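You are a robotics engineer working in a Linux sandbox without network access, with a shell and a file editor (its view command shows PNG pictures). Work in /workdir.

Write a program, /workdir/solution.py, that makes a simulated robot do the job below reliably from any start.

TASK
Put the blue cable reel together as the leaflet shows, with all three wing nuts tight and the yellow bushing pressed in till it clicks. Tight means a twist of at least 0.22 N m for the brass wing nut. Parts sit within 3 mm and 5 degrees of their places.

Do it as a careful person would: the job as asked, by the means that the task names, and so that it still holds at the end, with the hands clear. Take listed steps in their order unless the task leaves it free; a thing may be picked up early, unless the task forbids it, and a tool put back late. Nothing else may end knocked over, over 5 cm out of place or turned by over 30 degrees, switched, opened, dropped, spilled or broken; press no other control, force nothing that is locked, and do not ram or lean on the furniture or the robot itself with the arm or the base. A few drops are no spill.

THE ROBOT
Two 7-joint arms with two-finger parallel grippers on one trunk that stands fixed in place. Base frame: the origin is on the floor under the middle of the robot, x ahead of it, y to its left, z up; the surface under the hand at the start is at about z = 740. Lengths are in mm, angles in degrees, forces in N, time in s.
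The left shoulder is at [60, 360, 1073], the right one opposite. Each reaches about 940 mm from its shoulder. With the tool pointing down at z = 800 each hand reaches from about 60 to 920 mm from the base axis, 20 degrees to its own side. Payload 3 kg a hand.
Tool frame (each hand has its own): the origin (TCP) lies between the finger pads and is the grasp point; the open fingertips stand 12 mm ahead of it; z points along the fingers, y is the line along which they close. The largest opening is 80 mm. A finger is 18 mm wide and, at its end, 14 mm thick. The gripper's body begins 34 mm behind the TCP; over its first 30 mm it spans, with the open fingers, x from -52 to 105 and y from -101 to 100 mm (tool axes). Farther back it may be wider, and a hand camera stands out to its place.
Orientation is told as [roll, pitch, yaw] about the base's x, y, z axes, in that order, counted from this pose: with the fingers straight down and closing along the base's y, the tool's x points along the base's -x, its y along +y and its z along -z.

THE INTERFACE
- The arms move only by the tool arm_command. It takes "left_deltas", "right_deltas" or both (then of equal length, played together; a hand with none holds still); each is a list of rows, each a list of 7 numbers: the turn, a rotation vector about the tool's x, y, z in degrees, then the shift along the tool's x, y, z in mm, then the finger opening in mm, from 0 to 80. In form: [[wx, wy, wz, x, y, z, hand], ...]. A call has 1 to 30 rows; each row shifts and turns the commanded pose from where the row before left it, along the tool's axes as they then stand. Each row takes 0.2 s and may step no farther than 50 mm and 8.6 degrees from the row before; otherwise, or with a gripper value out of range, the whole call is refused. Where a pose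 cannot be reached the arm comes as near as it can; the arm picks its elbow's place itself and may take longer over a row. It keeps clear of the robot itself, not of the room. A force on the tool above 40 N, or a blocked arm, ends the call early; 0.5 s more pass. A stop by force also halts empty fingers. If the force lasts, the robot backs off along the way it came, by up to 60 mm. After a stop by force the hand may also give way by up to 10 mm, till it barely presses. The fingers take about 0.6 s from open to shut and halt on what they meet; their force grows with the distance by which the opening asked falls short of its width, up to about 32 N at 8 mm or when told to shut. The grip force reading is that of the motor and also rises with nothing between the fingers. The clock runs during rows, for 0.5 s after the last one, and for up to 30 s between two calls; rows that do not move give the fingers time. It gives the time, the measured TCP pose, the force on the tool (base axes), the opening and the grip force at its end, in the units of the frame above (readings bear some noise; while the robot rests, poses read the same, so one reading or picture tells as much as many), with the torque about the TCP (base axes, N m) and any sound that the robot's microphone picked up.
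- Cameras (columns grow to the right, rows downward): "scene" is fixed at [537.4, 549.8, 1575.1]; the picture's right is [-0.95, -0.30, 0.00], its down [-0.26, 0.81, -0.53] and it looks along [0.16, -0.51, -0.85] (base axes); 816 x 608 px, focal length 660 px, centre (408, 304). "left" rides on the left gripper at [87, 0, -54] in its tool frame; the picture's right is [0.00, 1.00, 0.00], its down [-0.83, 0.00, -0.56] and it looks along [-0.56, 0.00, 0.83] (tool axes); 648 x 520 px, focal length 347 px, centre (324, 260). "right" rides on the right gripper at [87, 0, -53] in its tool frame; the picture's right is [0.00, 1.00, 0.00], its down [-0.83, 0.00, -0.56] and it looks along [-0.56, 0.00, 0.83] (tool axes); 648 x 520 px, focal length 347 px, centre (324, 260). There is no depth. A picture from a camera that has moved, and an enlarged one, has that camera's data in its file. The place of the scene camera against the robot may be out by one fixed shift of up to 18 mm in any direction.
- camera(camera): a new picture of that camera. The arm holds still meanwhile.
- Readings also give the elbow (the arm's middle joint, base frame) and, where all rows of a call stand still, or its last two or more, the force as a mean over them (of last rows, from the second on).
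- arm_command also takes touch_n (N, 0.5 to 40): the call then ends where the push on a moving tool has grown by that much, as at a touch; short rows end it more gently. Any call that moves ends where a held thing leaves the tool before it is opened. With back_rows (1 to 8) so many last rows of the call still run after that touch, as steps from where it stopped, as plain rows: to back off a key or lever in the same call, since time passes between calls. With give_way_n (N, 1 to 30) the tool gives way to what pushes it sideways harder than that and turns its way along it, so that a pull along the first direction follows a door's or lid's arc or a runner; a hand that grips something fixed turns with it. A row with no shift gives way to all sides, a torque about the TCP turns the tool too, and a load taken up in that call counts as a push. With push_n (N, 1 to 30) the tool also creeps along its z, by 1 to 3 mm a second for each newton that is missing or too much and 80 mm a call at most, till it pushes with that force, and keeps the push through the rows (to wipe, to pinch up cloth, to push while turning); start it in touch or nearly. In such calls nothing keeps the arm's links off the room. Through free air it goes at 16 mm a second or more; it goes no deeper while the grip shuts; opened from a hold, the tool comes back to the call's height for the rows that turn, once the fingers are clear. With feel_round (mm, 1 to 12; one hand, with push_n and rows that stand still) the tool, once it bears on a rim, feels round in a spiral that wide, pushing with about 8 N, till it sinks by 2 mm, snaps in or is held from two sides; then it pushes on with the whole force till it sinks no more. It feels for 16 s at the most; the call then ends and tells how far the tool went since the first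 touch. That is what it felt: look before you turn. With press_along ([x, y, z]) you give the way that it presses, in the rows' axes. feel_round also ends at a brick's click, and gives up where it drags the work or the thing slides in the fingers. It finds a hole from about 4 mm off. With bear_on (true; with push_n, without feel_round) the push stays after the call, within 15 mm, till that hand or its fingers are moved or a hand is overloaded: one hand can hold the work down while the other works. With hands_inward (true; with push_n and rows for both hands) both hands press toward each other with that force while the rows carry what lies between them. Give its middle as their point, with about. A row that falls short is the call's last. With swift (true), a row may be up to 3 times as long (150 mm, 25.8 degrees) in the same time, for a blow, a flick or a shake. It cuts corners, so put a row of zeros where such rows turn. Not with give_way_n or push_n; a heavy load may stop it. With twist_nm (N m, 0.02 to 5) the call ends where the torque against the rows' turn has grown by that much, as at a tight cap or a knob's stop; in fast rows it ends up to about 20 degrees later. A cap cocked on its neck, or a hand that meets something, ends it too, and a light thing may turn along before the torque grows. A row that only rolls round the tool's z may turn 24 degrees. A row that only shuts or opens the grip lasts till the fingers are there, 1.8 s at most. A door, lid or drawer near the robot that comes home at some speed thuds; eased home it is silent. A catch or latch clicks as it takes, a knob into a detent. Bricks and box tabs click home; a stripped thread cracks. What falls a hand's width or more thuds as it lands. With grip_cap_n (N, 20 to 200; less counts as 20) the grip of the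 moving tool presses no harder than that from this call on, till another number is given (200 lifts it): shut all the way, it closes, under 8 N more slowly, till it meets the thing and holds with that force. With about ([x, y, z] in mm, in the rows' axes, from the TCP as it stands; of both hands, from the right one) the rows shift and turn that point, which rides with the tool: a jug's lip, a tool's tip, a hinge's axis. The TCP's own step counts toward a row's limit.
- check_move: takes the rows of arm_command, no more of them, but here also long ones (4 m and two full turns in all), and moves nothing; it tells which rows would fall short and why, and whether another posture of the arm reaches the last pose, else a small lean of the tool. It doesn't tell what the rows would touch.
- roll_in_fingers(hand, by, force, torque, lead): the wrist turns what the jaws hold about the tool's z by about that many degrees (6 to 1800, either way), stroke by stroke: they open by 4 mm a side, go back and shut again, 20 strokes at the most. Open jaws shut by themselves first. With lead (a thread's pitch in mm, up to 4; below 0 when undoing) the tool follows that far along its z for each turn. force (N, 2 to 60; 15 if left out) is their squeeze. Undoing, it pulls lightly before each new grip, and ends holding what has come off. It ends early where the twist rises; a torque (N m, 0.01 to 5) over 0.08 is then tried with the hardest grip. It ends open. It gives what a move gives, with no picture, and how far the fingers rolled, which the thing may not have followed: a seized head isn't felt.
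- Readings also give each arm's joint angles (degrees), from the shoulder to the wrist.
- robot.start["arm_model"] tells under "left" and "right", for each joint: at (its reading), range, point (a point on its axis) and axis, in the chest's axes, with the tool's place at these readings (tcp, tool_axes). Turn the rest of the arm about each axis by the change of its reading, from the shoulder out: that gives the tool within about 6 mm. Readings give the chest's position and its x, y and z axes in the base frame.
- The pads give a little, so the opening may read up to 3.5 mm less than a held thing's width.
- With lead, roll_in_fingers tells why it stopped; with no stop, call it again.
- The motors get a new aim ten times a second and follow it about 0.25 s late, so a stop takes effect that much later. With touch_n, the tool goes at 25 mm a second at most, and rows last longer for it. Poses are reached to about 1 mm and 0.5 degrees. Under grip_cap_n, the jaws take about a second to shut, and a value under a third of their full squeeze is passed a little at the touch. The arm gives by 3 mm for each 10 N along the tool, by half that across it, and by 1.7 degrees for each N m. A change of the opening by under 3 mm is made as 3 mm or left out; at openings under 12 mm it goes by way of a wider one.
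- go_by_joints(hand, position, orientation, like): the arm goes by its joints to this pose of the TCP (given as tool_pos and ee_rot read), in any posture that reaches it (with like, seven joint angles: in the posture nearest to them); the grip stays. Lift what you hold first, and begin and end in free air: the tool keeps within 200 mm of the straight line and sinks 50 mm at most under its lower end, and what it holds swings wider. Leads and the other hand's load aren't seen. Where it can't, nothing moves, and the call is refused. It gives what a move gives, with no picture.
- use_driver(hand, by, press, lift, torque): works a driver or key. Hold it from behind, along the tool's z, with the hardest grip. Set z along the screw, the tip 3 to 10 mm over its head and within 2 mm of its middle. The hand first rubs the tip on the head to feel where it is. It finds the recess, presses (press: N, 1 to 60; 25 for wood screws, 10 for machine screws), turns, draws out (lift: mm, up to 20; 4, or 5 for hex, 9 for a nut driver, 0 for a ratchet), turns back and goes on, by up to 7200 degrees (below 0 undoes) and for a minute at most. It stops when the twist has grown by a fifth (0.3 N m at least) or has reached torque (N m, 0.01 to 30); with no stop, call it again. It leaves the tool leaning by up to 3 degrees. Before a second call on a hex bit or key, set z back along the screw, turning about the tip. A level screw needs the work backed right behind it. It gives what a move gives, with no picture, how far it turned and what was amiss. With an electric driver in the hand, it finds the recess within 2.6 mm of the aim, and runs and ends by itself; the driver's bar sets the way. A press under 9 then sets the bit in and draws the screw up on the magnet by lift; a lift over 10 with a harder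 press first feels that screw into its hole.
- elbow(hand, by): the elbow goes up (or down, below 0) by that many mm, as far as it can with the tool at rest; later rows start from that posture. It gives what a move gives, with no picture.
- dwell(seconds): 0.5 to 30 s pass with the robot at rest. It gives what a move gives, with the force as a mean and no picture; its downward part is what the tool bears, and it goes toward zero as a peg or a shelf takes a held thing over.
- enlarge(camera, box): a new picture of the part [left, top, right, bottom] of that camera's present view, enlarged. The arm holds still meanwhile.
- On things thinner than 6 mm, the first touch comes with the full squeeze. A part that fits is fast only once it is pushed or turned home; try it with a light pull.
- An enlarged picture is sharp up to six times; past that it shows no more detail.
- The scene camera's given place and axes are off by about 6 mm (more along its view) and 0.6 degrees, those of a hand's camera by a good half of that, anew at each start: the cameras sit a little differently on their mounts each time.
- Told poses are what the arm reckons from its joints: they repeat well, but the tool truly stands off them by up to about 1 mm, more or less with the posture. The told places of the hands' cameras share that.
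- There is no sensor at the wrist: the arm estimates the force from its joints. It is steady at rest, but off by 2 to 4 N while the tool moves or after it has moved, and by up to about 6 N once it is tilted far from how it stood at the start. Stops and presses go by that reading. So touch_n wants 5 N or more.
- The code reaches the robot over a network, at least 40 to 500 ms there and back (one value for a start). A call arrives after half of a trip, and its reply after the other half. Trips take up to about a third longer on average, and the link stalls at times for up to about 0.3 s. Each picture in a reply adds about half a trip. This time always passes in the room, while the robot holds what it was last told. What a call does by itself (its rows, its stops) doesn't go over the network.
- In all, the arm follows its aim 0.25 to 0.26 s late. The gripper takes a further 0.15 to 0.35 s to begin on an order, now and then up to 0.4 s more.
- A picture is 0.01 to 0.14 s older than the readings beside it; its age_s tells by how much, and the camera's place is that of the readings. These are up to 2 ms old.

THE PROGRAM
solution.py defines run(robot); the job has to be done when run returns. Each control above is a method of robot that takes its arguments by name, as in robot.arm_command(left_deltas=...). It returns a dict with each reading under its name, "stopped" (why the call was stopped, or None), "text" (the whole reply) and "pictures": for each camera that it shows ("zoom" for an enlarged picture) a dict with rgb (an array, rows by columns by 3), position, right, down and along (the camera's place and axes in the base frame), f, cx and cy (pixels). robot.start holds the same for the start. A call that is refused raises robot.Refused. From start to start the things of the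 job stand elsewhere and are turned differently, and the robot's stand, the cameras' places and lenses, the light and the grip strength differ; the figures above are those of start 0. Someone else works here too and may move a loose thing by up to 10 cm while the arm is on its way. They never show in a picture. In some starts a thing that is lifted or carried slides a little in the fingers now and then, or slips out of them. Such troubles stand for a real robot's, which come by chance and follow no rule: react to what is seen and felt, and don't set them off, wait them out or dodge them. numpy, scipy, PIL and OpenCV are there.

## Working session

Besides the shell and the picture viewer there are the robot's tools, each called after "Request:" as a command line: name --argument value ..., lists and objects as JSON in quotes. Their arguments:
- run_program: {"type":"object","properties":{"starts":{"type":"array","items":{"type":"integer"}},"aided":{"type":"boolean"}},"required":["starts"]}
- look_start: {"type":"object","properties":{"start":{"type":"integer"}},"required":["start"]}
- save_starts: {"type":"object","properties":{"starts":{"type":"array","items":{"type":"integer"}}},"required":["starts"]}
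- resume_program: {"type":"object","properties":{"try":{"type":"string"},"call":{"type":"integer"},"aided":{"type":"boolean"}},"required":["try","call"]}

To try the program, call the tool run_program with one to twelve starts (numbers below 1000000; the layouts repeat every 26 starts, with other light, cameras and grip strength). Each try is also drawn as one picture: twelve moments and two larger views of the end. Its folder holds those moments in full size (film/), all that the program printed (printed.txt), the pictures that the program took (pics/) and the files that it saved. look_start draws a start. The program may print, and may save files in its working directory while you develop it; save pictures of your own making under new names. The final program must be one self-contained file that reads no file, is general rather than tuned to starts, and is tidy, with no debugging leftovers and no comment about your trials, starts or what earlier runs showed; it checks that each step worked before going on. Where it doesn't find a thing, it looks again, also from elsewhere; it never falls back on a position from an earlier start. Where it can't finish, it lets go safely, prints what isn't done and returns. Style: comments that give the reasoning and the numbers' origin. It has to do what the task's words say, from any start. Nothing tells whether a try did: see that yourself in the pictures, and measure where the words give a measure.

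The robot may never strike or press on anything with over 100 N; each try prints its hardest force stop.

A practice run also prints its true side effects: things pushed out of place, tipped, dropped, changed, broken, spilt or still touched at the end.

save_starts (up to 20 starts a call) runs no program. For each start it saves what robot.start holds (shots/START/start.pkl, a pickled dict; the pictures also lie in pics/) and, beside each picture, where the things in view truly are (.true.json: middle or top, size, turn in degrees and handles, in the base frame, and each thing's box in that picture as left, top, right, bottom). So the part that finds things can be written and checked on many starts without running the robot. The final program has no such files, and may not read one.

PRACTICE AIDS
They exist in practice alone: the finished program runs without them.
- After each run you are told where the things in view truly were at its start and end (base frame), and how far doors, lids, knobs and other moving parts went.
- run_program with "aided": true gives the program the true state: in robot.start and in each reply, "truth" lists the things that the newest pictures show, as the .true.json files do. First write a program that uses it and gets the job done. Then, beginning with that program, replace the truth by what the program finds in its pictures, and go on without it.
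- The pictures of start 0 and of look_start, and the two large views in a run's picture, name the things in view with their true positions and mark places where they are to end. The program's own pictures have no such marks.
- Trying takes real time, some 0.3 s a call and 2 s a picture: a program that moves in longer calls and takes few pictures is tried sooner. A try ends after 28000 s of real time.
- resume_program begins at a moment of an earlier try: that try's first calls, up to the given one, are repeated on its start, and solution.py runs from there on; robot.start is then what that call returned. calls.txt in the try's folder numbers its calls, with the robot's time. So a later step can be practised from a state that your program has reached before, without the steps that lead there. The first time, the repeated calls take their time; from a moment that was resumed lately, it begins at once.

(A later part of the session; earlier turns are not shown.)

```bash
cd /workdir && sed -n 1,420p src/e_job.py
```

```text
# ---------------------------------------------------------------- ways to hold the parts

# pose: the tool in the part's frame; cost: how much worse than the plain hold; opening: to come
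# with; width: what the gripper reads when it has the part.
Hold = collections.namedtuple("Hold", "pose cost opening width")

# Near the top, so that the fingertips stay over the neighbours that the part is set between.
PLAIN = {Tube: Hold(hand_pose(83 * UP, 0), 0, 56, 31.8),
         Stave: Hold(hand_pose(92 * UP, 90), 0, 30, 7.2),
         UpperFlange: Hold(hand_pose(29.5 * UP, 0), 0, 70, 44.8),
         Nut: Hold(hand_pose(15.5 * UP, 0), 0, 30, 13.6),
         Bushing: Hold(hand_pose(26 * UP, 0), 0, 64, 39.0)}


def fitting_holds(part):
    """The holds from above in which a part can go into its place."""
    plain = PLAIN[part]
    if part is Stave:
        # Off the middle, or leaning, the hand gets to the back of the comb too.
        return [plain._replace(pose=nudge(*Stave.axis) @ nudge(rz=offset) @ nudge(*plain.pose[:3, 3] - Stave.axis, ry=across)
                               @ nudge(rz=yaw) @ DOWN @ nudge(ry=along), cost=3 * abs(offset) + 6 * abs(along) + 20 * abs(across))
                for yaw in (-90, 90) for offset in (0, -10, 10) for along in (0, -8, 8, -15, 15) for across in (0, -3, 3, -6, 6)]
    if part is Nut:
        # The pads hold the hub; the wings fit between them up to 30 degrees askew.
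        return [plain._replace(pose=nudge(rz=yaw + askew) @ plain.pose, cost=10 * abs(askew))
                for yaw in (0, 180) for askew in (0, -18, 18)]
    return [plain._replace(pose=nudge(rz=yaw) @ plain.pose) for yaw in around(12)]


@functools.lru_cache(None)
def all_holds(part):
    """Also the holds from the side, for a part that lies, leans or is hemmed in."""
    plain = PLAIN[part]
    # Lines along which the pads can close: middle, yaw, opening, width. A stave on its back rocks by 7 degrees.
    pinches = {Tube: [(z * UP, yaw, plain.opening, plain.width) for z in (80, 55) for yaw in around(12)],
               Stave: [((-5.4, 0, z), yaw, 80, 70.0) for z in (84, 66, 48) for yaw in (0, 7, -7, 180, 187, 173)]
               + [(Stave.axis + 71.5 * unit(offset) + 88 * UP, offset + yaw, 22, plain.width) for offset in (0, -18, 18) for yaw in (-90, 90)],
               UpperFlange: [],
               Nut: [(5 * UP, yaw, plain.opening, plain.width) for yaw in (0, 180, 20, 160, 200, 340)]
               + [(14 * UP, yaw, 50, 33.0) for yaw in (90, 270)],
               Bushing: [(16 * UP, yaw, plain.opening, plain.width) for yaw in around(24)]}[part]
    small = part.height < 25
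    holds = [Hold(hand_pose(middle, yaw) @ nudge(ry=swing) @ nudge(x=aside, z=-back), 50 + abs(swing) + 5 * (back + abs(aside)), opening, width)
             for middle, yaw, opening, width in pinches for back in (0, 3, 6, 8, 10, 12, 14) for aside in ((0, -5, 5) if small else (0,))
             for swing in (0, *np.outer((21, 38, 53, 70, 90, 112, 135, 160, 180)[:5 + 4 * small], (-1, 1)).flat)]

    def bites(hold):
        """Whether the part's whole width lies at least 1.5 mm within the pads' rims."""
        x, y, z = apply(inv(hold.pose), skin(part)[0][::5]).T
        between = y[(abs(x) < 7.5) & (z > -8) & (z < FINGERTIP - 1.5)]
        return len(between) > 0 and np.ptp(between) > hold.width - 1.5

    holds = fitting_holds(part) + list(filter(bites, holds))
    return holds + [hold._replace(pose=end_for_end(part) @ hold.pose) for hold in holds if part in (Stave, Tube)]


def rests(part):
    """Attitudes in which a part can be let go, the best first: standing, else lying level.

    The small parts right themselves from a tilt of 45 degrees.
    """
    for angle in {Nut: (0, 20, 33, Nut.on_side), Bushing: (0, 20, 33, 75), UpperFlange: (0,)}.get(part, (0, 90)):
        turns = [nudge(rx=tip) if part is Nut else nudge(ry=tip) for tip in {angle, -angle}]
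        turns += [end_for_end(part)] * (part in (Stave, Tube) and angle == 0)
        # The fingertips may come down 3 mm before the part does.
        yield angle, [nudge(*-apply(turn, UP * part.height / 2)[:2], 3 - apply(turn, skin(part)[0])[:, 2].min()) @ turn for turn in turns]


def squared(held, hold):
    """A part's pose in the tool's frame once the pads have turned it flat to them and centred it."""
    normal = held[:3, :3] @ unit(heading(hold.pose[:3, 1]))
    held = nudge(0, 0, 0, *np.degrees(np.cross(normal, (0, 1, 0)))) @ held
    return nudge(y=-apply(held, hold.pose[:3, 3])[1]) @ held


def approach(part, hold):
    """How far back along its fingers the hand has to start, for the tips to be 6 mm short of the part."""
    points = apply(inv(hold.pose), cloud(part))
    return FINGERTIP + 6 - points[abs(points[:, 0]) < 24, 2].min()


def clicked(reply):
    return re.search("heard:.*(snap|click)", reply["text"])


def about(point, angle):
    """A turn about the vertical through a point."""
    return nudge(*point) @ nudge(rz=angle) @ nudge(*-point)


# ---------------------------------------------------------------- the job

# The least share of a part's edges that has to be met in a picture. Wrong places meet about half.
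SURE = {LowerFlange: 0.55, UpperFlange: 0.65, ClosedReel: 0.6, Tube: 0.6, Stave: 0.62, Nut: 0.45, Bushing: 0.5, Rod: 0.4}

FOUND = {UpperFlange: 0.7, Tube: 0.66, Stave: 0.7, Nut: 0.55, Bushing: 0.6}     # the same, of several pictures at once

# Seats in the lower flange's frame, measured on parts pushed into place.
SEATS = {Tube: [nudge(z=17, rz=yaw) for yaw in around(12)],
         Stave: [nudge(z=8, rz=yaw) @ nudge(*-Stave.axis) for yaw in around(6) + 30],
         UpperFlange: [nudge(z=96, rz=yaw) for yaw in around(3)],
         Nut: [nudge(*rod[:2], 111) for rod in LowerFlange.rods],
         Bushing: [nudge(z=115, rz=yaw) for yaw in around(12)]}


class Thing:
    def __init__(self, part, pose):
        self.part, self.pose = part, pose


class Assembly:
    def __init__(self, robot):
        self.left, self.right = self.arms = Arm(robot, "left"), Arm(robot, "right")
        self.reel = None        # pose of the lower flange
        self.fitted = []        # (part, pose in the lower flange's frame) of all that is in place
        self.loose = []         # the things on the table
        self.busy = None        # the thing that was worked on last

    # ---- what is where

    def arm_on(self, side):
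        """The hand on the side with that sign of y, with the other one out of its way."""
        arm, other = self.arms if side > 0 else self.arms[::-1]
        if other.pose[1, 3] * other.outward < 390 or other.pose[2, 3] < 990:
            other.park()
        return arm

    def on_reel(self):
        return [(part, self.reel @ pose) for part, pose in self.fitted]

    def obstacles(self, but=None):
        return ([(LowerFlange, self.reel)] + self.on_reel()
                + [(thing.part, thing.pose) for thing in self.loose if thing is not but])

    def things(self, part):
        return [thing for thing in self.loose if thing.part is part]

    def seats(self, part):
        return [pose for kind, pose in self.fitted if kind is part]

    def free_seats(self, part):
        return [seat for seat in SEATS[part] if all(apart(seat, taken) > 30 for taken in self.seats(part))]

    @staticmethod
    def look_round(arm, place, yaws=(0, -80), back=120, z=1015):
        """Pictures of the table round a place. At yaw 0 it is seen from the robot's side, at -90 from the arm's own."""
        views = []
        for yaw in np.multiply(yaws, arm.outward):
            arm.travel(arm.within_reach(hand_pose((*(place - back * unit(yaw)[:2]), z), yaw), 60), grip=80)
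            views.append(arm.look())
        return views

    @staticmethod
    def detect(part, views, count):
        """Up to count standing parts of a kind, the surest first."""
        floor = TABLE + 8 * (part is Stave)     # the comb's base is 8 mm thick
        found = []
        finder = yellow_spots if part in (Nut, Bushing) else scan
        guesses = distinct([guess for view in views for guess in finder(part, view, floor, min(count + 2, 5))], 10)
        for guess in guesses:
            # Each picture is fitted on its own, as the cameras need not be calibrated yet. From
            # afar a model is too small to tell anything.
            near = sorted((view for view in views if apart(view.pose, guess) < SIGHT + 1.5 * (part.radius - Nut.radius)
                           and len(view.visible_edges(part, guess)) > 40), key=lambda view: apart(view.pose, guess))
            pose, share = max((locate(part, view, guess, 13, 9 if part is Stave else 180) for view in near[:3]),
                              key=lambda result: result[1], default=(None, 0))
            # The best of several pictures is held to a higher mark.
            if share > SURE[part] + 0.13:
                found.append((pose, share))
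                if part is Stave:
                    # The staves are as brown as the table, but each one tells where its neighbours stand.
                    guesses[:] = distinct(guesses + [pose @ nudge(*step) for step in Comb.steps], 10)
        return distinct([pose for pose, _ in sorted(found, key=lambda item: -item[1])], part.radius)[:count]

    def survey(self):
        """Finds all parts, looking from more places for as long as one is missing."""
        wanted = {LowerFlange: 1, UpperFlange: 1, Tube: 1, Stave: 6, Nut: 3, Bushing: 1}
        found = {part: [] for part in wanted}
        views = []
        for x, y in ((710, 230), (780, 120), (720, 350)):
            for side in (-1, 1):
                views += self.look_round(self.arm_on(side), np.array([x, side * y]))
            found = {part: found[part] if len(found[part]) == count else self.detect(part, views, count)
                     for part, count in wanted.items()}
            missing = [part.name for part, count in wanted.items() if len(found[part]) < count]
            if not missing:
                break
        else:
            raise Stuck("could not find every " + ", ".join(missing))
        self.reel = found.pop(LowerFlange)[0]
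        self.loose = [Thing(part, pose) for part, poses in found.items() for pose in poses]
        middle = np.mean(found[Stave], 0)
        self.loose.append(Thing(Comb, upright(middle[:3, 3], TABLE, heading(middle[:3, 0]))))
        self.stave_side = np.sign(middle[1, 3])

    def guesses(self, thing, views, centre):
        """Poses that the thing might have, in any attitude, within some 140 mm of a place."""
        part, others = thing.part, self.obstacles(thing)
        if part is UpperFlange:
            # It is too broad to rest other than nearly level: low down, or on the staves or rods.
            return [locate(part, view, guess, 10)[0] for view in views[:2] for floor in (0, 12, 100, 114)
                    for guess in scan(part, view, TABLE + floor, 2) if floor < 50 or apart(guess, self.reel) < 100]
        known = [pose for kind, pose in others if kind is part]
        if part in (Nut, Bushing):
            spots = [spot for floor in (TABLE, TABLE + 111) for spot in distinct([spot for view in views for spot in yellow_spots(part, view, floor, 6)], 12)
                     if (floor > TABLE) == (apart(spot, self.reel) < 120) and apart(spot, nudge(*centre)) < 200]
            spots = [spot for spot in spots if all(apart(spot, pose) > 15 for kind, pose in others if kind in (Nut, Bushing))]
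            return [pose for spot in spots for pose in hunt(part, views, spot[None, :3, 3], 10, [], spot)]
        places = grid(120, 40) + (*centre, TABLE)
        relief = Relief([item for item in others if item[0] in (LowerFlange, UpperFlange, Comb)])
        raised = places + np.outer(np.minimum(relief.heights[relief.cells(places)] - TABLE, 16), UP)
        return hunt(part, views, np.unique(np.vstack([places, raised]), axis=0), 20, known, thing.pose)

    def find_again(self, thing):
        """Looks for a thing that is not where it was: there first, then all round. It may have fallen over."""
        part, others = thing.part, self.obstacles(thing)
        for shift in ((0, 0), (0, 0), *170 * unit(around(6) + 30)[:, :2]):
            centre = np.clip(thing.pose[:2, 3] + shift, (620, -450), (840, 450))
            views = self.look_round(self.arm_on(centre[1]), centre, (40, -35, -110, -185), 55, 970)
            near = [item for item in others if apart(item[1], nudge(*centre)) < 330 and item[0] is not Comb]
            fits = [fit_all(part, views, settled(part, guess), near) for guess in self.guesses(thing, views, centre)]
            for pose, share in sorted(fits, key=lambda item: -item[1] - 0.03 * item[0][2, 2]):
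                # Others of its kind may have been pushed a little, as with the comb.
                if share > FOUND[part] and not any(alike(part, pose, other, 15) for kind, other in others if kind is part):
                    thing.pose = settled(part, pose)
                    return
        raise Stuck(f"lost the {part.name}")

    def top_flange(self):
        """The flange by which the reel is seen from above, and its pose in the reel's frame."""
        return (ClosedReel, self.seats(UpperFlange)[0]) if self.seats(UpperFlange) else (LowerFlange, np.eye(4))

    def see_reel(self, view, close=False):
        """Updates the reel's pose from a picture. False if it is not about where it was.

        From close by too little of it is seen to search for it; then it is only trimmed.
        """
        part, local = self.top_flange()
        others = ([item for item in self.on_reel() if item[0] is not UpperFlange]
                  + [(thing.part, thing.pose) for thing in self.loose if apart(thing.pose, self.reel) < 170])
        if close:
            pose, share = fit(part, view, self.reel @ local, (0.5, 0.5, 0.3, 0, 0, 0.1), others)
        else:
            pose, share = locate(part, view, self.reel @ local, 12, 15, others)
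        if share > SURE[part]:
            self.reel = at_height(pose @ inv(local), TABLE)
        return share > SURE[part] - 0.2 * close

    def look_at_reel(self, arm, yaw=0.0, z=975.0):
        """Finds the reel anew from above, also if it has been moved."""
        for _ in range(3):
            arm.travel(arm.within_reach(hand_pose((*(self.reel[:3, 3] - 40 * unit(yaw))[:2], z), yaw)))
            view = arm.look()
            if self.see_reel(view):
                return view
            part, local = self.top_flange()
            for guess in scan(part, view, TABLE + local[2, 3], 2):
                if apart(guess, self.reel) < 150:
                    yaw_before = heading((self.reel @ local)[:3, 0])
                    pose = locate(part, view, guess @ nudge(rz=yaw_before), 12)[0]
                    self.reel = at_height(pose @ inv(local), TABLE)
                    break
            z += 25
        raise Stuck("lost sight of the reel")

    def check_reel(self, arm):
        """Looks whether the parts on top are within the task's 3 mm and 5 degrees; any other is loose again."""
        doubtful = self.fitted[-1:] if self.seats(UpperFlange) else self.fitted
        for yaw in (0, -70 * arm.outward, -140 * arm.outward):
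            view = self.look_at_reel(arm, yaw)
            doubtful = [item for item in doubtful if not self.is_seated(view, *item)]
            if not doubtful:
                return
        self.fitted = [item for item in self.fitted if all(item is not other for other in doubtful)]
        strays = [Thing(part, self.reel @ seat) for part, seat in doubtful]
        self.loose += strays
        for thing in strays:
            self.busy = thing
            self.find_again(thing)

    def is_seated(self, view, part, seat):
        part, goal = ClosedReel if part is UpperFlange else part, self.reel @ seat
        others = [item for item in self.on_reel() if apart(item[1], goal) > 1]
        pose, share = fit(part, view, goal, (2, 2, 2, 1.5, 1.5, 2 if part.symmetry else 0), others)
        miss = inv(goal) @ pose
        return share > SURE[part] and norm(miss[:3, 3]) < 3 and norm(turn_of(miss)) < 4

    # ---- getting ready

    def best_place(self):
        """Where the reel is in reach of both hands and leaves the most room round the other parts."""
        room = {Nut: 115, Bushing: 75}      # from the rim, for the hand's body beside them
        outlines = [apply(thing.pose, cloud(thing.part)[:2000])[:, :2] for thing in self.loose]

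        def cost(place):
            # The farthest wing nut stands some 40 mm beyond the middle.
            total = sum(3 * max(apart(place, arm.shoulder) - (REACH - 50), 0) for arm in self.arms) + 0.1 * apart(place, self.reel)
            way = np.linspace(self.reel[:2, 3], place[:2, 3], 6)
            for thing, points in zip(self.loose, outlines):
                if thing is not self.left.thing and thing is not self.right.thing:
                    gaps = norm(points[:, None] - way, axis=2).min(0) - LowerFlange.radius
                    total += 50 * max(min(15, gaps[0] - 2) - gaps.min(), 0)
                    total += max(room.get(thing.part, -100) - apart(place, thing.pose) + LowerFlange.radius, 0) / 2
            return total

        # No nearer than x = 670, where the arms still have room to work side by side.
        return min((upright((x, y), TABLE) for x in range(670, 810, 6) for y in range(-60, 81, 6)), key=cost)

    def draw_reel_near(self):
        """Slides the lower flange into the hands' common reach by one of its rods."""
        arm = self.arm_on(self.stave_side)
        for _ in range(3):
            self.look_at_reel(arm)
            shift = (self.best_place() - self.reel)[:3, 3]
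            if norm(shift) < 12:
                return
            # Drawn by the leading rod, the flange follows without turning.
            rod = max(apply(self.reel, LowerFlange.rods), key=lambda rod: rod @ shift)
            yaw = heading(rod - self.reel[:3, 3])
            tool = min((hand_pose(rod + 100 * UP, yaw + flip) for flip in (0, 180)), key=lambda t: abs(arm.wrist(t)))
            arm.travel(at_height(tool, TABLE + 150), grip=36)
            before = self.reel
            if not self.see_reel(arm.look()):
                continue
            tool = self.reel @ inv(before) @ tool
            arm.go(at_height(tool, TABLE + 150))
            if not arm.move(tool, step=8, touch_n=8)["stopped"]:
                arm.set_grip(0)
                if arm.width > 3:
                    arm.move(nudge(*shift) @ arm.aim, step=8, touch_n=12)
                    self.reel = nudge(*(arm.pose - tool)[:2, 3]) @ self.reel
                arm.set_grip(30)
        self.look_at_reel(arm)

    def calibrate_cameras(self):
        for side in (-self.stave_side, self.stave_side):
            arm = self.arm_on(side)
            views = [self.look_at_reel(arm, yaw * arm.outward, z) for yaw, z in ((55, 950), (-25, 975), (-110, 930), (-190, 960))]
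            self.reel, share = calibrate(views, self.reel)
            if share < SURE[LowerFlange]:
                raise Stuck(f"the {arm.side} camera's pictures do not agree")

    # ---- taking a part

    def choose_hold(self, arm, thing, holds, targets):
        """The best hold that is clear and in reach where the thing is and at one of the targets, and that target."""
        obstacles = self.obstacles(thing)

        def strain(tool):
            stretch, wrist = arm.stretch(tool), abs(arm.wrist(tool))
            if stretch > 8 or wrist > 170 or tool[2, 2] > -0.05:
                return np.inf
            return 10 * max(stretch + 8, 0) + wrist / 5 + 5 * max(wrist - 145, 0)

        @functools.lru_cache(None)
        def can_take(index):
            hold = holds[index]
            tool = thing.pose @ hold.pose
            hover = tool @ nudge(z=-approach(thing.part, hold) - 12)
            return (all(is_clear(nudge(z=z) @ pose, hold.opening, obstacles) for z in (0, 40, 80) for pose in (tool, hover))
                    and arm.reaches(at_height(hover, CRUISE), hover, tool))

        ranked = []
        for index, hold in enumerate(holds):
            tool = thing.pose @ hold.pose
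            if is_clear(tool, hold.opening, ()) and (first := hold.cost + strain(tool)) < np.inf:
                ranked += [(first + strain(target @ hold.pose), index, target) for target in targets]
        tries = 0
        for cost, index, target in sorted(ranked, key=lambda item: item[0]):
            hold = holds[index]
            if cost < np.inf and tries < 25 and is_clear(target @ hold.pose, hold.width + 10, obstacles, 1) and can_take(index):
                tools = [pose @ hold.pose for pose in (thing.pose, target)]
                if arm.reaches(*[at_height(tool, z) for tool in tools for z in (CRUISE, tool[2, 3], CRUISE)]):
                    return hold, target
                tries += 1
        return None, None

    def grip(self, arm, thing, hold):
        """Looks closely, grips the thing and lifts it off."""
        part, back = thing.part, approach(thing.part, hold)
        arm.travel(thing.pose @ hold.pose @ nudge(z=-back - 12), grip=hold.opening)
        view, pose = arm.look(), thing.pose
        if pose[2, 2] > 0.9995:
            pose, share = locate(part, view, pose, 12, 16)
            if part is Stave:       # it may lean in the comb
                pose, share = fit(part, view, pose, (1, 1, 0.3, 0.3, 1.5, 2))
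        else:
            pose, share = fit(part, view, pose, (1, 1, 0.3, 0.3, 0.3, 1), frame=nudge(*apply(pose, UP * part.height / 2)))
        tool = pose @ hold.pose
        if share < SURE[part] or not is_clear(nudge(z=1) @ tool, hold.opening, self.obstacles(thing), 1):
            raise Astray(thing)
        thing.pose = pose
        arm.go(tool @ nudge(z=-back))
        # A low thing that lies is taken as deep as can be: with the fingertips on its floor.
        room = apply(tool, under_hand(hold.opening))[:, 2].min() - apply(pose, cloud(part))[:, 2].min()
        sink = room + 5 if pose[2, 2] < 0.9 and 0 < room < 3.5 else 0
        arm.move(tool, nudge(z=-sink) @ tool, step=5, touch_n=6 if sink else 8)
        if norm((arm.pose - tool)[:3, 3]) < 3 + sink:
            arm.set_grip(0)
            if abs(arm.width - hold.width) < 3.5:
                arm.thing, arm.hold, arm.held = thing, hold, squared(inv(arm.pose) @ pose, hold)
                arm.go(nudge(z=6) @ arm.aim, step=3)
                return
            arm.set_grip(hold.opening)
        arm.go(tool @ nudge(z=-back))
        raise Astray(thing)

    def free_spots(self, arm, thing):
        """Places on this arm's side of the table with room all round, the best first."""
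        outlines = [(apply(pose, cloud(part)[:2000])[:, :2], 130 if part is LowerFlange else 60) for part, pose in self.obstacles(thing)]

        def cost(place):
            gaps = [norm(points - place[:2, 3], axis=1).min() - thing.part.radius - room for points, room in outlines]
            return apart(place, thing.pose) - 10 * min(*gaps, 0) + 10 * max(apart(place, arm.shoulder) - REACH + 40, 0)

        near = int(570 + max(thing.part.radius, thing.part.height / 3))
        return distinct(sorted((upright((x, y * arm.outward), TABLE) for x in range(near, 860, 15) for y in range(60, 480, 15)), key=cost), 70)[:3]

    def set_down(self, arm, pose):
        """Carries what is held to a pose on the table, lowers it by touch and lets go."""
```

```bash
cd /workdir && sed -n 420,830p src/e_job.py
```

```text
        """Carries what is held to a pose on the table, lowers it by touch and lets go."""
        arm.carry(pose, self.obstacles(arm.thing))
        tool = pose @ inv(arm.held)
        arm.move(nudge(z=12) @ tool, step=10, touch_n=8)
        arm.move(nudge(z=-12) @ tool, step=3, touch_n=6)
        back = approach(arm.thing.part, arm.hold)
        arm.set_grip(arm.hold.opening)
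        arm.go(arm.aim @ nudge(z=-back), step=10)

    def stand_free(self, thing):
        """Stands a thing that lies or is hemmed in where there is room, or gets it a step nearer to that."""
        part = thing.part
        for (angle, attitudes), side in itertools.product(rests(part), (thing.pose[1, 3], -thing.pose[1, 3])):
            arm = self.arms[int(side < 0)]
            spots = self.free_spots(arm, thing)
            if part.height < 25 and self.seats(UpperFlange) and angle < 45:
                # Beside so low a part the hand can lean far enough only on the brink of the reel.
                spots += [nudge(*95 * unit(way * arm.outward)) @ upright(self.reel[:3, 3], TABLE + 111) for way in (60, 100, 140)]
            targets = [spot @ nudge(rz=yaw) @ attitude for spot in spots for yaw in around(12) for attitude in attitudes]
            hold, target = self.choose_hold(arm, thing, all_holds(part), targets)
            if hold:
                self.grip(self.arm_on(side), thing, hold)
                self.set_down(arm, target)
                return
        self.drag_free(thing)

    def drag_free(self, thing):
        """Slides a thing that leaves no room for the fingers, with their tips pressed on top of it."""
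        obstacles = self.obstacles(thing)
        relief, points = Relief(obstacles), apply(thing.pose, cloud(thing.part))
        middle = points.mean(0)
        top = np.append(middle[:2], points[norm(points[:, :2] - middle[:2], axis=1) < 15, 2].max())
        arm = self.arm_on(middle[1])
        holds = [hold for hold in all_holds(thing.part) if tilt(tool := thing.pose @ hold.pose) < 25 and is_clear(tool, hold.opening, ())]
        holds = holds[::len(holds) // 25 + 1]

        def crowding(shifts):
            moved = points[:300] + shifts[:, None]
            return np.clip(relief.heights[relief.cells(moved)] - moved[..., 2], 0, 10).mean()

        def cost(way):
            """How much it runs into on the way, and at the end: how much is round it, how far off it is, whether it can be gripped."""
            free = any(arm.stretch(tool := nudge(*way) @ thing.pose @ hold.pose) < 0
                       and all(is_clear(nudge(z=z) @ tool, hold.opening, obstacles, 6) for z in (0, 40)) for hold in holds)
            return (3 * crowding(np.linspace(0, way, 12)) + crowding(way + grid(30, 15) - 8 * UP) + norm(way) / 1000
                    + max(apart(nudge(*middle + way), arm.shoulder) - (REACH - 130), 0) / 100 + (not free))

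        # Leaning back, the hand reaches further.
        leans = np.outer((0, 25, 42), unit(heading(middle - arm.shoulder[:3, 3]) - 90))
        tools = [hand_pose(top + 9 * np.sin(np.radians(norm(lean))) * UP, yaw, lean) @ nudge(z=-FINGERTIP) for lean in leans for yaw in around(24)]
        tools = [tool for tool in sorted(tools, key=lambda tool: 10 * tilt(tool) + abs(arm.wrist(tool)))
                 if arm.stretch(tool) < 8 and is_clear(tool, 14, obstacles, 2) and is_clear(nudge(z=60) @ tool, 14, obstacles, 2)]
        # The thing has to stay well within the table.
        ways = [way for length in (35, 70, 110, 160) for way in length * unit(around(16))
                if (middle + way)[0] > 590 and abs(middle + way)[1] < 480]
        for way, tool in itertools.product(sorted(ways, key=cost), tools):
            if (all(is_clear(nudge(*way * part) @ tool, 14, obstacles, 2) for part in (0.33, 0.67, 1))
                    and arm.reaches(at_height(tool, tool[2, 3] + 100), tool, nudge(*way) @ tool)):
                arm.travel(nudge(z=12) @ tool, grip=14)
                arm.move(nudge(z=-8) @ tool, step=3, touch_n=5)
                arm.move(nudge(*way) @ arm.aim, step=6, push_n=6, press_along=(-arm.pose[2, :3]).tolist())
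                arm.rise()
                thing.pose = nudge(*way) @ thing.pose
                return
        raise Stuck(f"no way to grip the {thing.part.name}")

    def take(self, side, thing, seats):
        """Picks a thing up so that it can go to one of the seats. Returns the arm and that seat."""
        self.busy = thing
        for _ in range(6):
            arm = self.arm_on(side)
            hold, target = self.choose_hold(arm, thing, fitting_holds(thing.part), [self.reel @ seat for seat in seats])
            if hold:
                self.grip(arm, thing, hold)
                return arm, inv(self.reel) @ target
            self.stand_free(thing)
            self.find_again(thing)
        raise Stuck(f"no way to grip the {thing.part.name}")

    def free_hands(self):
        """Stands what is held on the table and lifts both hands, a leaning one last."""
        for arm in sorted(self.arms, key=lambda arm: tilt(arm.pose)):
            if thing := arm.thing:
                foot = apply(thing.pose, cloud(thing.part))[:, 2].min()
                self.set_down(arm, nudge(*(self.free_spots(arm, thing)[0] - at_height(thing.pose, foot))[:3, 3]) @ thing.pose)
            arm.rise()

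    def recover(self):
        """After a mishap: frees the hands, and finds the thing concerned and the reel anew."""
        self.free_hands()
        if self.busy in self.loose:
            self.find_again(self.busy)
        # The hand that is nearer to the middle has the shorter way.
        self.look_at_reel(self.arm_on(-self.left.pose[1, 3] - self.right.pose[1, 3]))

    # ---- putting a part in its place

    @staticmethod
    def see_held(arm):
        """A picture, in which the held part is found: it can slide and swing between the pads."""
        view = arm.look()
        if abs(arm.width - arm.hold.width) > 4:
            raise Astray(arm.thing)
        pose, share = locate_held(arm.thing.part, view, arm.thing.pose)
        if share > 0.4:
            arm.thing.pose, arm.held = pose, inv(arm.pose) @ pose
        return view

    def bring(self, arm, wait):
        """Carries the held part to a pose in the reel's frame and looks at both. Returns the picture."""
        for _ in range(3):
            if apart(arm.thing.pose, self.reel @ wait) > 25:
                arm.carry(self.reel @ wait, self.obstacles(arm.thing))
            arm.move(self.reel @ wait @ inv(arm.held), step=10, rest=2, touch_n=8)
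            view = self.see_held(arm)
            # The upper flange hides the reel, which was looked at just before it was fetched.
            if arm.thing.part is UpperFlange or self.see_reel(view, close=True):
                return view
            self.look_at_reel(arm)
        raise Stuck("lost sight of the reel")

    def lower(self, arm, seat, entry, touch):
        """Lowers the held part by touch from entry mm over its seat. Returns how high it stays."""
        tool = self.reel @ seat @ inv(arm.held)
        for goal in (at_height(tool, max(arm.aim[2, 3], tool[2, 3] + entry + 6)), nudge(z=entry + 3) @ tool, nudge(z=-8) @ tool):
            if arm.move(goal, step=4, rest=1, touch_n=touch)["stopped"]:
                break
        return (arm.pose - tool)[2, 3]

    def insert(self, arm, seat, wait, entry, touch=6):
        """Sets the held part in its seat. wait: where to look at both; entry: the height at which they meet."""
        for shift in [(0, 0), (0, 0), *1.3 * unit(around(4))[:, :2]]:
            self.bring(arm, seat @ wait)
            if -5 < self.lower(arm, seat @ nudge(*shift), entry, touch) < 2.5:
                return
            arm.go(nudge(z=wait[2, 3]) @ at_height(arm.aim, (self.reel @ seat @ inv(arm.held))[2, 3]), step=6)
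        raise Astray(arm.thing)

    def let_go(self, arm, seat):
        """Opens just enough to keep off the neighbours."""
        self.loose.remove(arm.thing)
        self.fitted.append((arm.thing.part, seat))
        arm.set_grip(arm.width + 12)
        arm.go(nudge(z=22) @ arm.aim, step=8)

    # ---- the leaflet's steps

    def fit_tube(self):
        tube = self.things(Tube)[0]
        arm, seat = self.take(tube.pose[1, 3], tube, SEATS[Tube])
        # The spigot stands 13 mm proud of the tube's seat.
        self.insert(arm, seat, nudge(z=21), 13)
        self.let_go(arm, seat)
        self.check_reel(arm)

    def next_slot(self, also_taken=()):
        """A free slot beside the staves that are in, and the turn that makes it face the comb."""
        taken = [*self.seats(Stave), *also_taken]
        free = [slot for slot in SEATS[Stave] if all(apart(slot, other) > 30 for other in taken)]
        beside = [slot for slot in free if any(apart(slot, other) < 80 for other in taken)] or free
        return min(((slot, wrap(60 * self.stave_side - heading((self.reel @ slot)[:3, 0]))) for slot in beside),
                   key=lambda item: abs(item[1] - 20 * self.stave_side * bool(also_taken)), default=(None, None))

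    def fit_stave(self):
        """Each stave goes in beside the last, so the leaflet's three neighbours come first."""
        slot, _ = self.next_slot()
        stave = min(self.things(Stave), key=lambda thing: apart(thing.pose, self.reel) + 3 * tilt(thing.pose))
        arm, slot = self.take(self.stave_side, stave, [slot])
        # It comes in from outside, where its slanting sides leave room, 9 mm over the groove's floor.
        self.insert(arm, slot, nudge(x=20, z=17), 9)
        # By the stave, the reel is turned until the next slot faces the comb. After the last one, two
        # rods are turned to the side that has two wing nuts, by choice the way that draws the hand in.
        turn = self.next_slot([slot])[1]
        if turn is None:
            side = np.sign(np.median([nut.pose[1, 3] for nut in self.things(Nut)]))
            turn = wrap(-90 * side - heading(self.reel[:3, 0]) - 20 * self.stave_side, 120) + 20 * self.stave_side
        shift = (self.best_place() - self.reel)[:3, 3]
        shift *= 15 / max(norm(shift), 15)
        moves = [nudge(*shift * part) @ about(self.reel[:3, 3], np.clip(turn, -75, 75) * part) for part in np.arange(1, 13) / 12]
        tool = arm.pose
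        if arm.reaches(moves[-1] @ tool):
            arm.move(*[move @ tool for move in moves], touch_n=14)
            self.reel = upright((arm.pose @ inv(tool) @ self.reel)[:3, 3], TABLE, heading((arm.pose @ inv(tool) @ self.reel)[:3, 0]))
        self.let_go(arm, slot)
        self.check_reel(arm)

    def fit_upper_flange(self):
        flange = self.things(UpperFlange)[0]
        self.look_at_reel(self.arm_on(flange.pose[1, 3]))
        arm, seat = self.take(flange.pose[1, 3], flange, SEATS[UpperFlange])
        # The rods' tips meet its underside 19 mm before it seats.
        self.insert(arm, seat, nudge(z=32), 20, touch=8)
        self.let_go(arm, seat)
        self.check_reel(arm)

    def hold_reel(self, holder, rod):
        """Presses the reel down with shut fingers, leaning away from the hand that turns a nut."""
        centre = at_height(self.reel, TABLE + 111)[:3, 3]       # on the upper flange's plate
        # At least 130 degrees round from the rod the two hands clear each other.
        angles = [angle for angle in around(36) if abs(wrap(angle - heading(rod - centre))) >= 130]
        for angle in sorted(angles, key=lambda angle: abs(wrap(angle - 95 * holder.outward))):
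            tool = hand_pose(centre + 96 * unit(angle) + 14 * UP, angle + 180, 38 * unit(angle + 90))
            outside = nudge(*60 * unit(angle)) @ at_height(tool, 975)
            if holder.reaches(outside, tool):
                holder.travel(outside, grip=0)
                holder.go(nudge(z=12) @ tool, rest=1)
                if holder.move(nudge(z=-12) @ tool, step=3, touch_n=6)["stopped"]:
                    holder.move(rest=4, push_n=15, bear_on=True, press_along=(-holder.pose[2, :3]).tolist())
                    return outside
        raise Stuck("the other hand cannot hold the reel")

    def start_nut(self, arm, seat):
        """Sets the held nut on its rod, whose tip then reaches 5 mm into it, and gives it half a turn."""
        for _ in range(4):
            view = self.bring(arm, nudge(z=26) @ seat)
            goal = at_height(self.reel @ seat, TABLE)
            rod, share = locate(Rod, view, goal, 7, 0, [(Nut, arm.thing.pose)])
            here = inv(self.reel) @ nudge(*(rod - goal)[:2, 3] * (share > SURE[Rod])) @ self.reel @ seat
            if self.lower(arm, here, 11, 5) > 9:
                arm.move(rest=3, push_n=4, feel_round=2)
            if 3 < (arm.thing.pose - self.reel @ seat)[2, 3] < 9:
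                # A light push lets the thread catch.
                arm.move(*[about(arm.thing.pose[:3, 3], -angle) @ arm.aim for angle in range(30, 181, 30)], push_n=3)
                return
            arm.go(nudge(z=20) @ arm.aim, step=6)
        raise Astray(arm.thing)

    def screw_down(self, arm, holder, nut, first, fresh):
        """Turns a nut on its rod clockwise until it is tight. fresh: it has just had its first half turn.

        Angles count clockwise from the yaw first. The thread has a pitch of 1 mm and is 6 mm long.
        Past the seat the twist was measured to grow by 0.003 N m a degree.
        """
        rod, height = nut.pose[:2, 3], 5.5 if fresh else nut.pose[2, 3] - TABLE - 111
        wings = (first - heading(nut.pose[:3, 0]) + 30) % 180 - 30

        def over(angle, lift=0.0):
            # The fingertips follow the hub down, and stay 5 mm over the flange.
            return hand_pose((*rod, TABLE + 128 + max(height, 2) + lift), first - angle)

        def wind_back(angle, to, lift=0.0):
            # Lifted 18 mm, the fingertips pass over the wings.
            arm.move(over(angle, lift), over(angle, 18), over(to, 18), over(to, 7), over(to, lift), turn=22)
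            if (arm.pose - over(to, lift))[2, 3] > 3.5:
                raise Astray(nut)

        if fresh:
            # While the nut runs free, the fingers stand astride its hub and push the wings, which lag
            # 38 degrees behind. At the seat the wings start to press the jaws apart.
            angle = 180
            arm.set_grip(22)
            arm.go(over(angle), grip=18)
            while arm.squeeze < 3 and height > 0:
                wind_back(angle - 20, 0)
                # Near the seat the strokes are cut short, or the whole reel would turn along.
                for angle in range(210 if height > 1 else 70, 211, 70):
                    arm.move(over(angle), turn=22)
                    if arm.squeeze >= 3:
                        break
                height -= 0.5
            wings = angle - 38
            arm.set_grip(24)
        else:
            arm.travel(over(wings + 25, 18), grip=24)
            wind_back(wings + 25, wings + 25)

        # The rest is done with the reel held and the jaws shut on the hub. The pads' rims drive the
        # wings, which now lag by 31 degrees. 160 degrees past the seat make twice the twist asked for.
        outside = self.hold_reel(holder, np.append(rod, 0))
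        to_go, stalls, tight = 160 if fresh else 30, 0, False
        for _ in range(30):
            if wings > 150:
                wind_back(wings + 25, wings - 155, -2)
                wings, height = wings - 180, max(height - 0.5, 0)
            arm.go(over(wings + 25, -2))
            arm.set_grip(0)
            if abs(arm.width - PLAIN[Nut].width) > 2.5:
                break
            # From about 1.5 N m on the wings would pry the jaws apart.
            stopped = arm.move(over(min(wings + to_go, 179) + 31, -2), turn=6, twist_nm=1.0)["stopped"]
            loaded, gain = arm.twist, max((first - yaw_and_lean(arm.pose)[0] + 60) % 360 - 60 - 31 - wings, 0)
            arm.set_grip(24)
            # The wrist's friction falsifies the twist reading by up to 0.25 N m, but not its drop on letting go.
            twist = loaded - arm.twist
            # A nut can catch on the flange, which a new grip mostly gets past; five stalls are its end.
            wings, to_go, stalls = wings + gain, to_go - gain, stalls + bool(stopped and gain < 10)
            if tight := stalls == 5 or to_go < 15 and twist > 0.3:
                break
            if to_go < 15:
                to_go = np.clip((0.42 - twist) / 0.003, 30, 130)
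        arm.set_grip(24)
        arm.rise()
        holder.go(nudge(z=15) @ holder.aim, outside)
        nut.pose = upright(rod, TABLE + 111 + height, first - wings)
        if not tight:
            raise Astray(nut)

    def is_on_rod(self, nut, seat):
        x, y, z = (inv(self.reel @ seat) @ nut.pose)[:3, 3]
        return np.hypot(x, y) < 6 and -4 < z < 10 and nut.pose[2, 2] > 0.95

    def fit_nut(self):
        pairs = itertools.product(sorted(self.things(Nut), key=lambda thing: thing.pose[1, 3]),
                                  sorted(self.free_seats(Nut), key=lambda seat: (self.reel @ seat)[1, 3]))
        # A nut that a mishap has left on its rod must not be pulled at.
        nut, seat = min(pairs, key=lambda pair: not self.is_on_rod(*pair))
        self.busy, fresh = nut, not self.is_on_rod(nut, seat)
        side = (self.reel @ seat - self.reel)[1, 3]
        arm = self.arm_on(side)
        # Over these strokes the camera stays on the side away from the other hand.
        first = 95 - 90 * np.sign(side)
        if fresh:
            self.look_at_reel(arm)
            arm, seat = self.take(side, nut, [seat @ nudge(rz=first + 6 + flip - heading(self.reel[:3, 0])) for flip in (0, 180)])
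            if abs(wrap(yaw_and_lean(self.reel @ seat @ arm.hold.pose)[0] - first)) > 90:
                seat = seat @ nudge(rz=180)
            self.start_nut(arm, seat)
        self.screw_down(arm, self.arms[arm is self.left], nut, first, fresh)
        self.loose.remove(nut)
        self.fitted.append((Nut, upright(seat[:2, 3], 111, heading((inv(self.reel) @ nut.pose)[:3, 0]))))

    def fit_bushing(self):
        bushing = self.things(Bushing)[0]
        self.look_at_reel(self.arm_on(bushing.pose[1, 3]))
        arm, seat = self.take(bushing.pose[1, 3], bushing, SEATS[Bushing])
        # Set in the collar it rests 1 mm over its seat, with its cap 12 mm over its foot.
        self.insert(arm, nudge(z=1) @ seat, nudge(z=22), 11)
        arm.set_grip(arm.width + 12)
        # Opened by 22 mm, the fingertips bear on the cap on both sides of its bore.
        tool = hand_pose(apply(self.reel @ seat, (Bushing.height + FINGERTIP) * UP), yaw_and_lean(arm.pose)[0])
        # The arm was measured to give by 0.65 mm a newton. Short steps add 4 N each, up to the robot's
        # own stop at 40 N; long ones overrun that stop by up to 12 N, for the stiffest fit of 45 N.
        for step in (2.5, 8, 8):
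            arm.go(nudge(z=10) @ tool, step=6)
            arm.set_grip(22)
            reply = arm.move(nudge(z=-6) @ tool, step=2, touch_n=6)
            if abs(arm.pose - tool)[2, 3] > 4:
                arm.rise()
                raise Astray(bushing)
            for _ in range(int(40 / step)):
                if not clicked(reply):
                    reply = arm.press(step)
                    if reply["stopped"]:
                        break
            if clicked(reply):
                self.loose.remove(bushing)
                self.fitted.append((Bushing, seat))
                arm.rise()
                return
        raise Stuck("the bushing does not click")

    def remaining(self):
        """The parts still to be fitted, in the leaflet's order, each with its step."""
        order = ((Tube, 1, self.fit_tube), (Stave, 6, self.fit_stave), (UpperFlange, 1, self.fit_upper_flange),
                 (Nut, 3, self.fit_nut), (Bushing, 1, self.fit_bushing))
        return [(part, step) for part, count, step in order for _ in range(count - len(self.seats(part)))]

    def assemble(self):
        self.survey()
        self.draw_reel_near()
        self.calibrate_cameras()
        # A part that slips or is moved is an everyday matter; being stuck gets three more tries in all.
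        patience = {Astray: 18, Stuck: 3}
        upset = False
        while self.remaining():
            try:
                if upset:
                    self.recover()
                upset = False
                self.remaining()[0][1]()
            except (Astray, Stuck) as mishap:
                upset, self.busy = True, getattr(mishap, "thing", self.busy)
                patience[type(mishap)] -= 1
                if patience[type(mishap)] < 0:
                    raise
        # A bushing that has clicked must not be pulled at again, so this last look is only for the report.
        arm = self.arm_on(-self.left.pose[1, 3] - self.right.pose[1, 3])
        if not any(self.is_seated(self.look_at_reel(arm, yaw * arm.outward), *self.fitted[-1]) for yaw in (0, -70)):
            raise Stuck("the bushing has clicked, but is not seen in its place")

    def withdraw(self):
        """Takes the hands away. What is still held is let go only once it rests on something."""
        with contextlib.suppress(Stuck, Astray):
            self.free_hands()
        for arm in self.arms:
            with contextlib.suppress(Stuck, Astray):
                if arm.thing:
                    arm.move(at_height(arm.aim, TABLE), step=5, touch_n=6)
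                    arm.set_grip(arm.hold.opening)
                arm.park()


def run(robot):
    job = Assembly(robot)
    try:
        job.assemble()
        print("The reel is together.")
    except (Stuck, Astray, robot.Refused) as reason:
        print(f"Stopped: {reason}. Not fitted: {', '.join(part.name for part, _ in job.remaining()) or 'nothing'}.")
    finally:
        job.withdraw()
```

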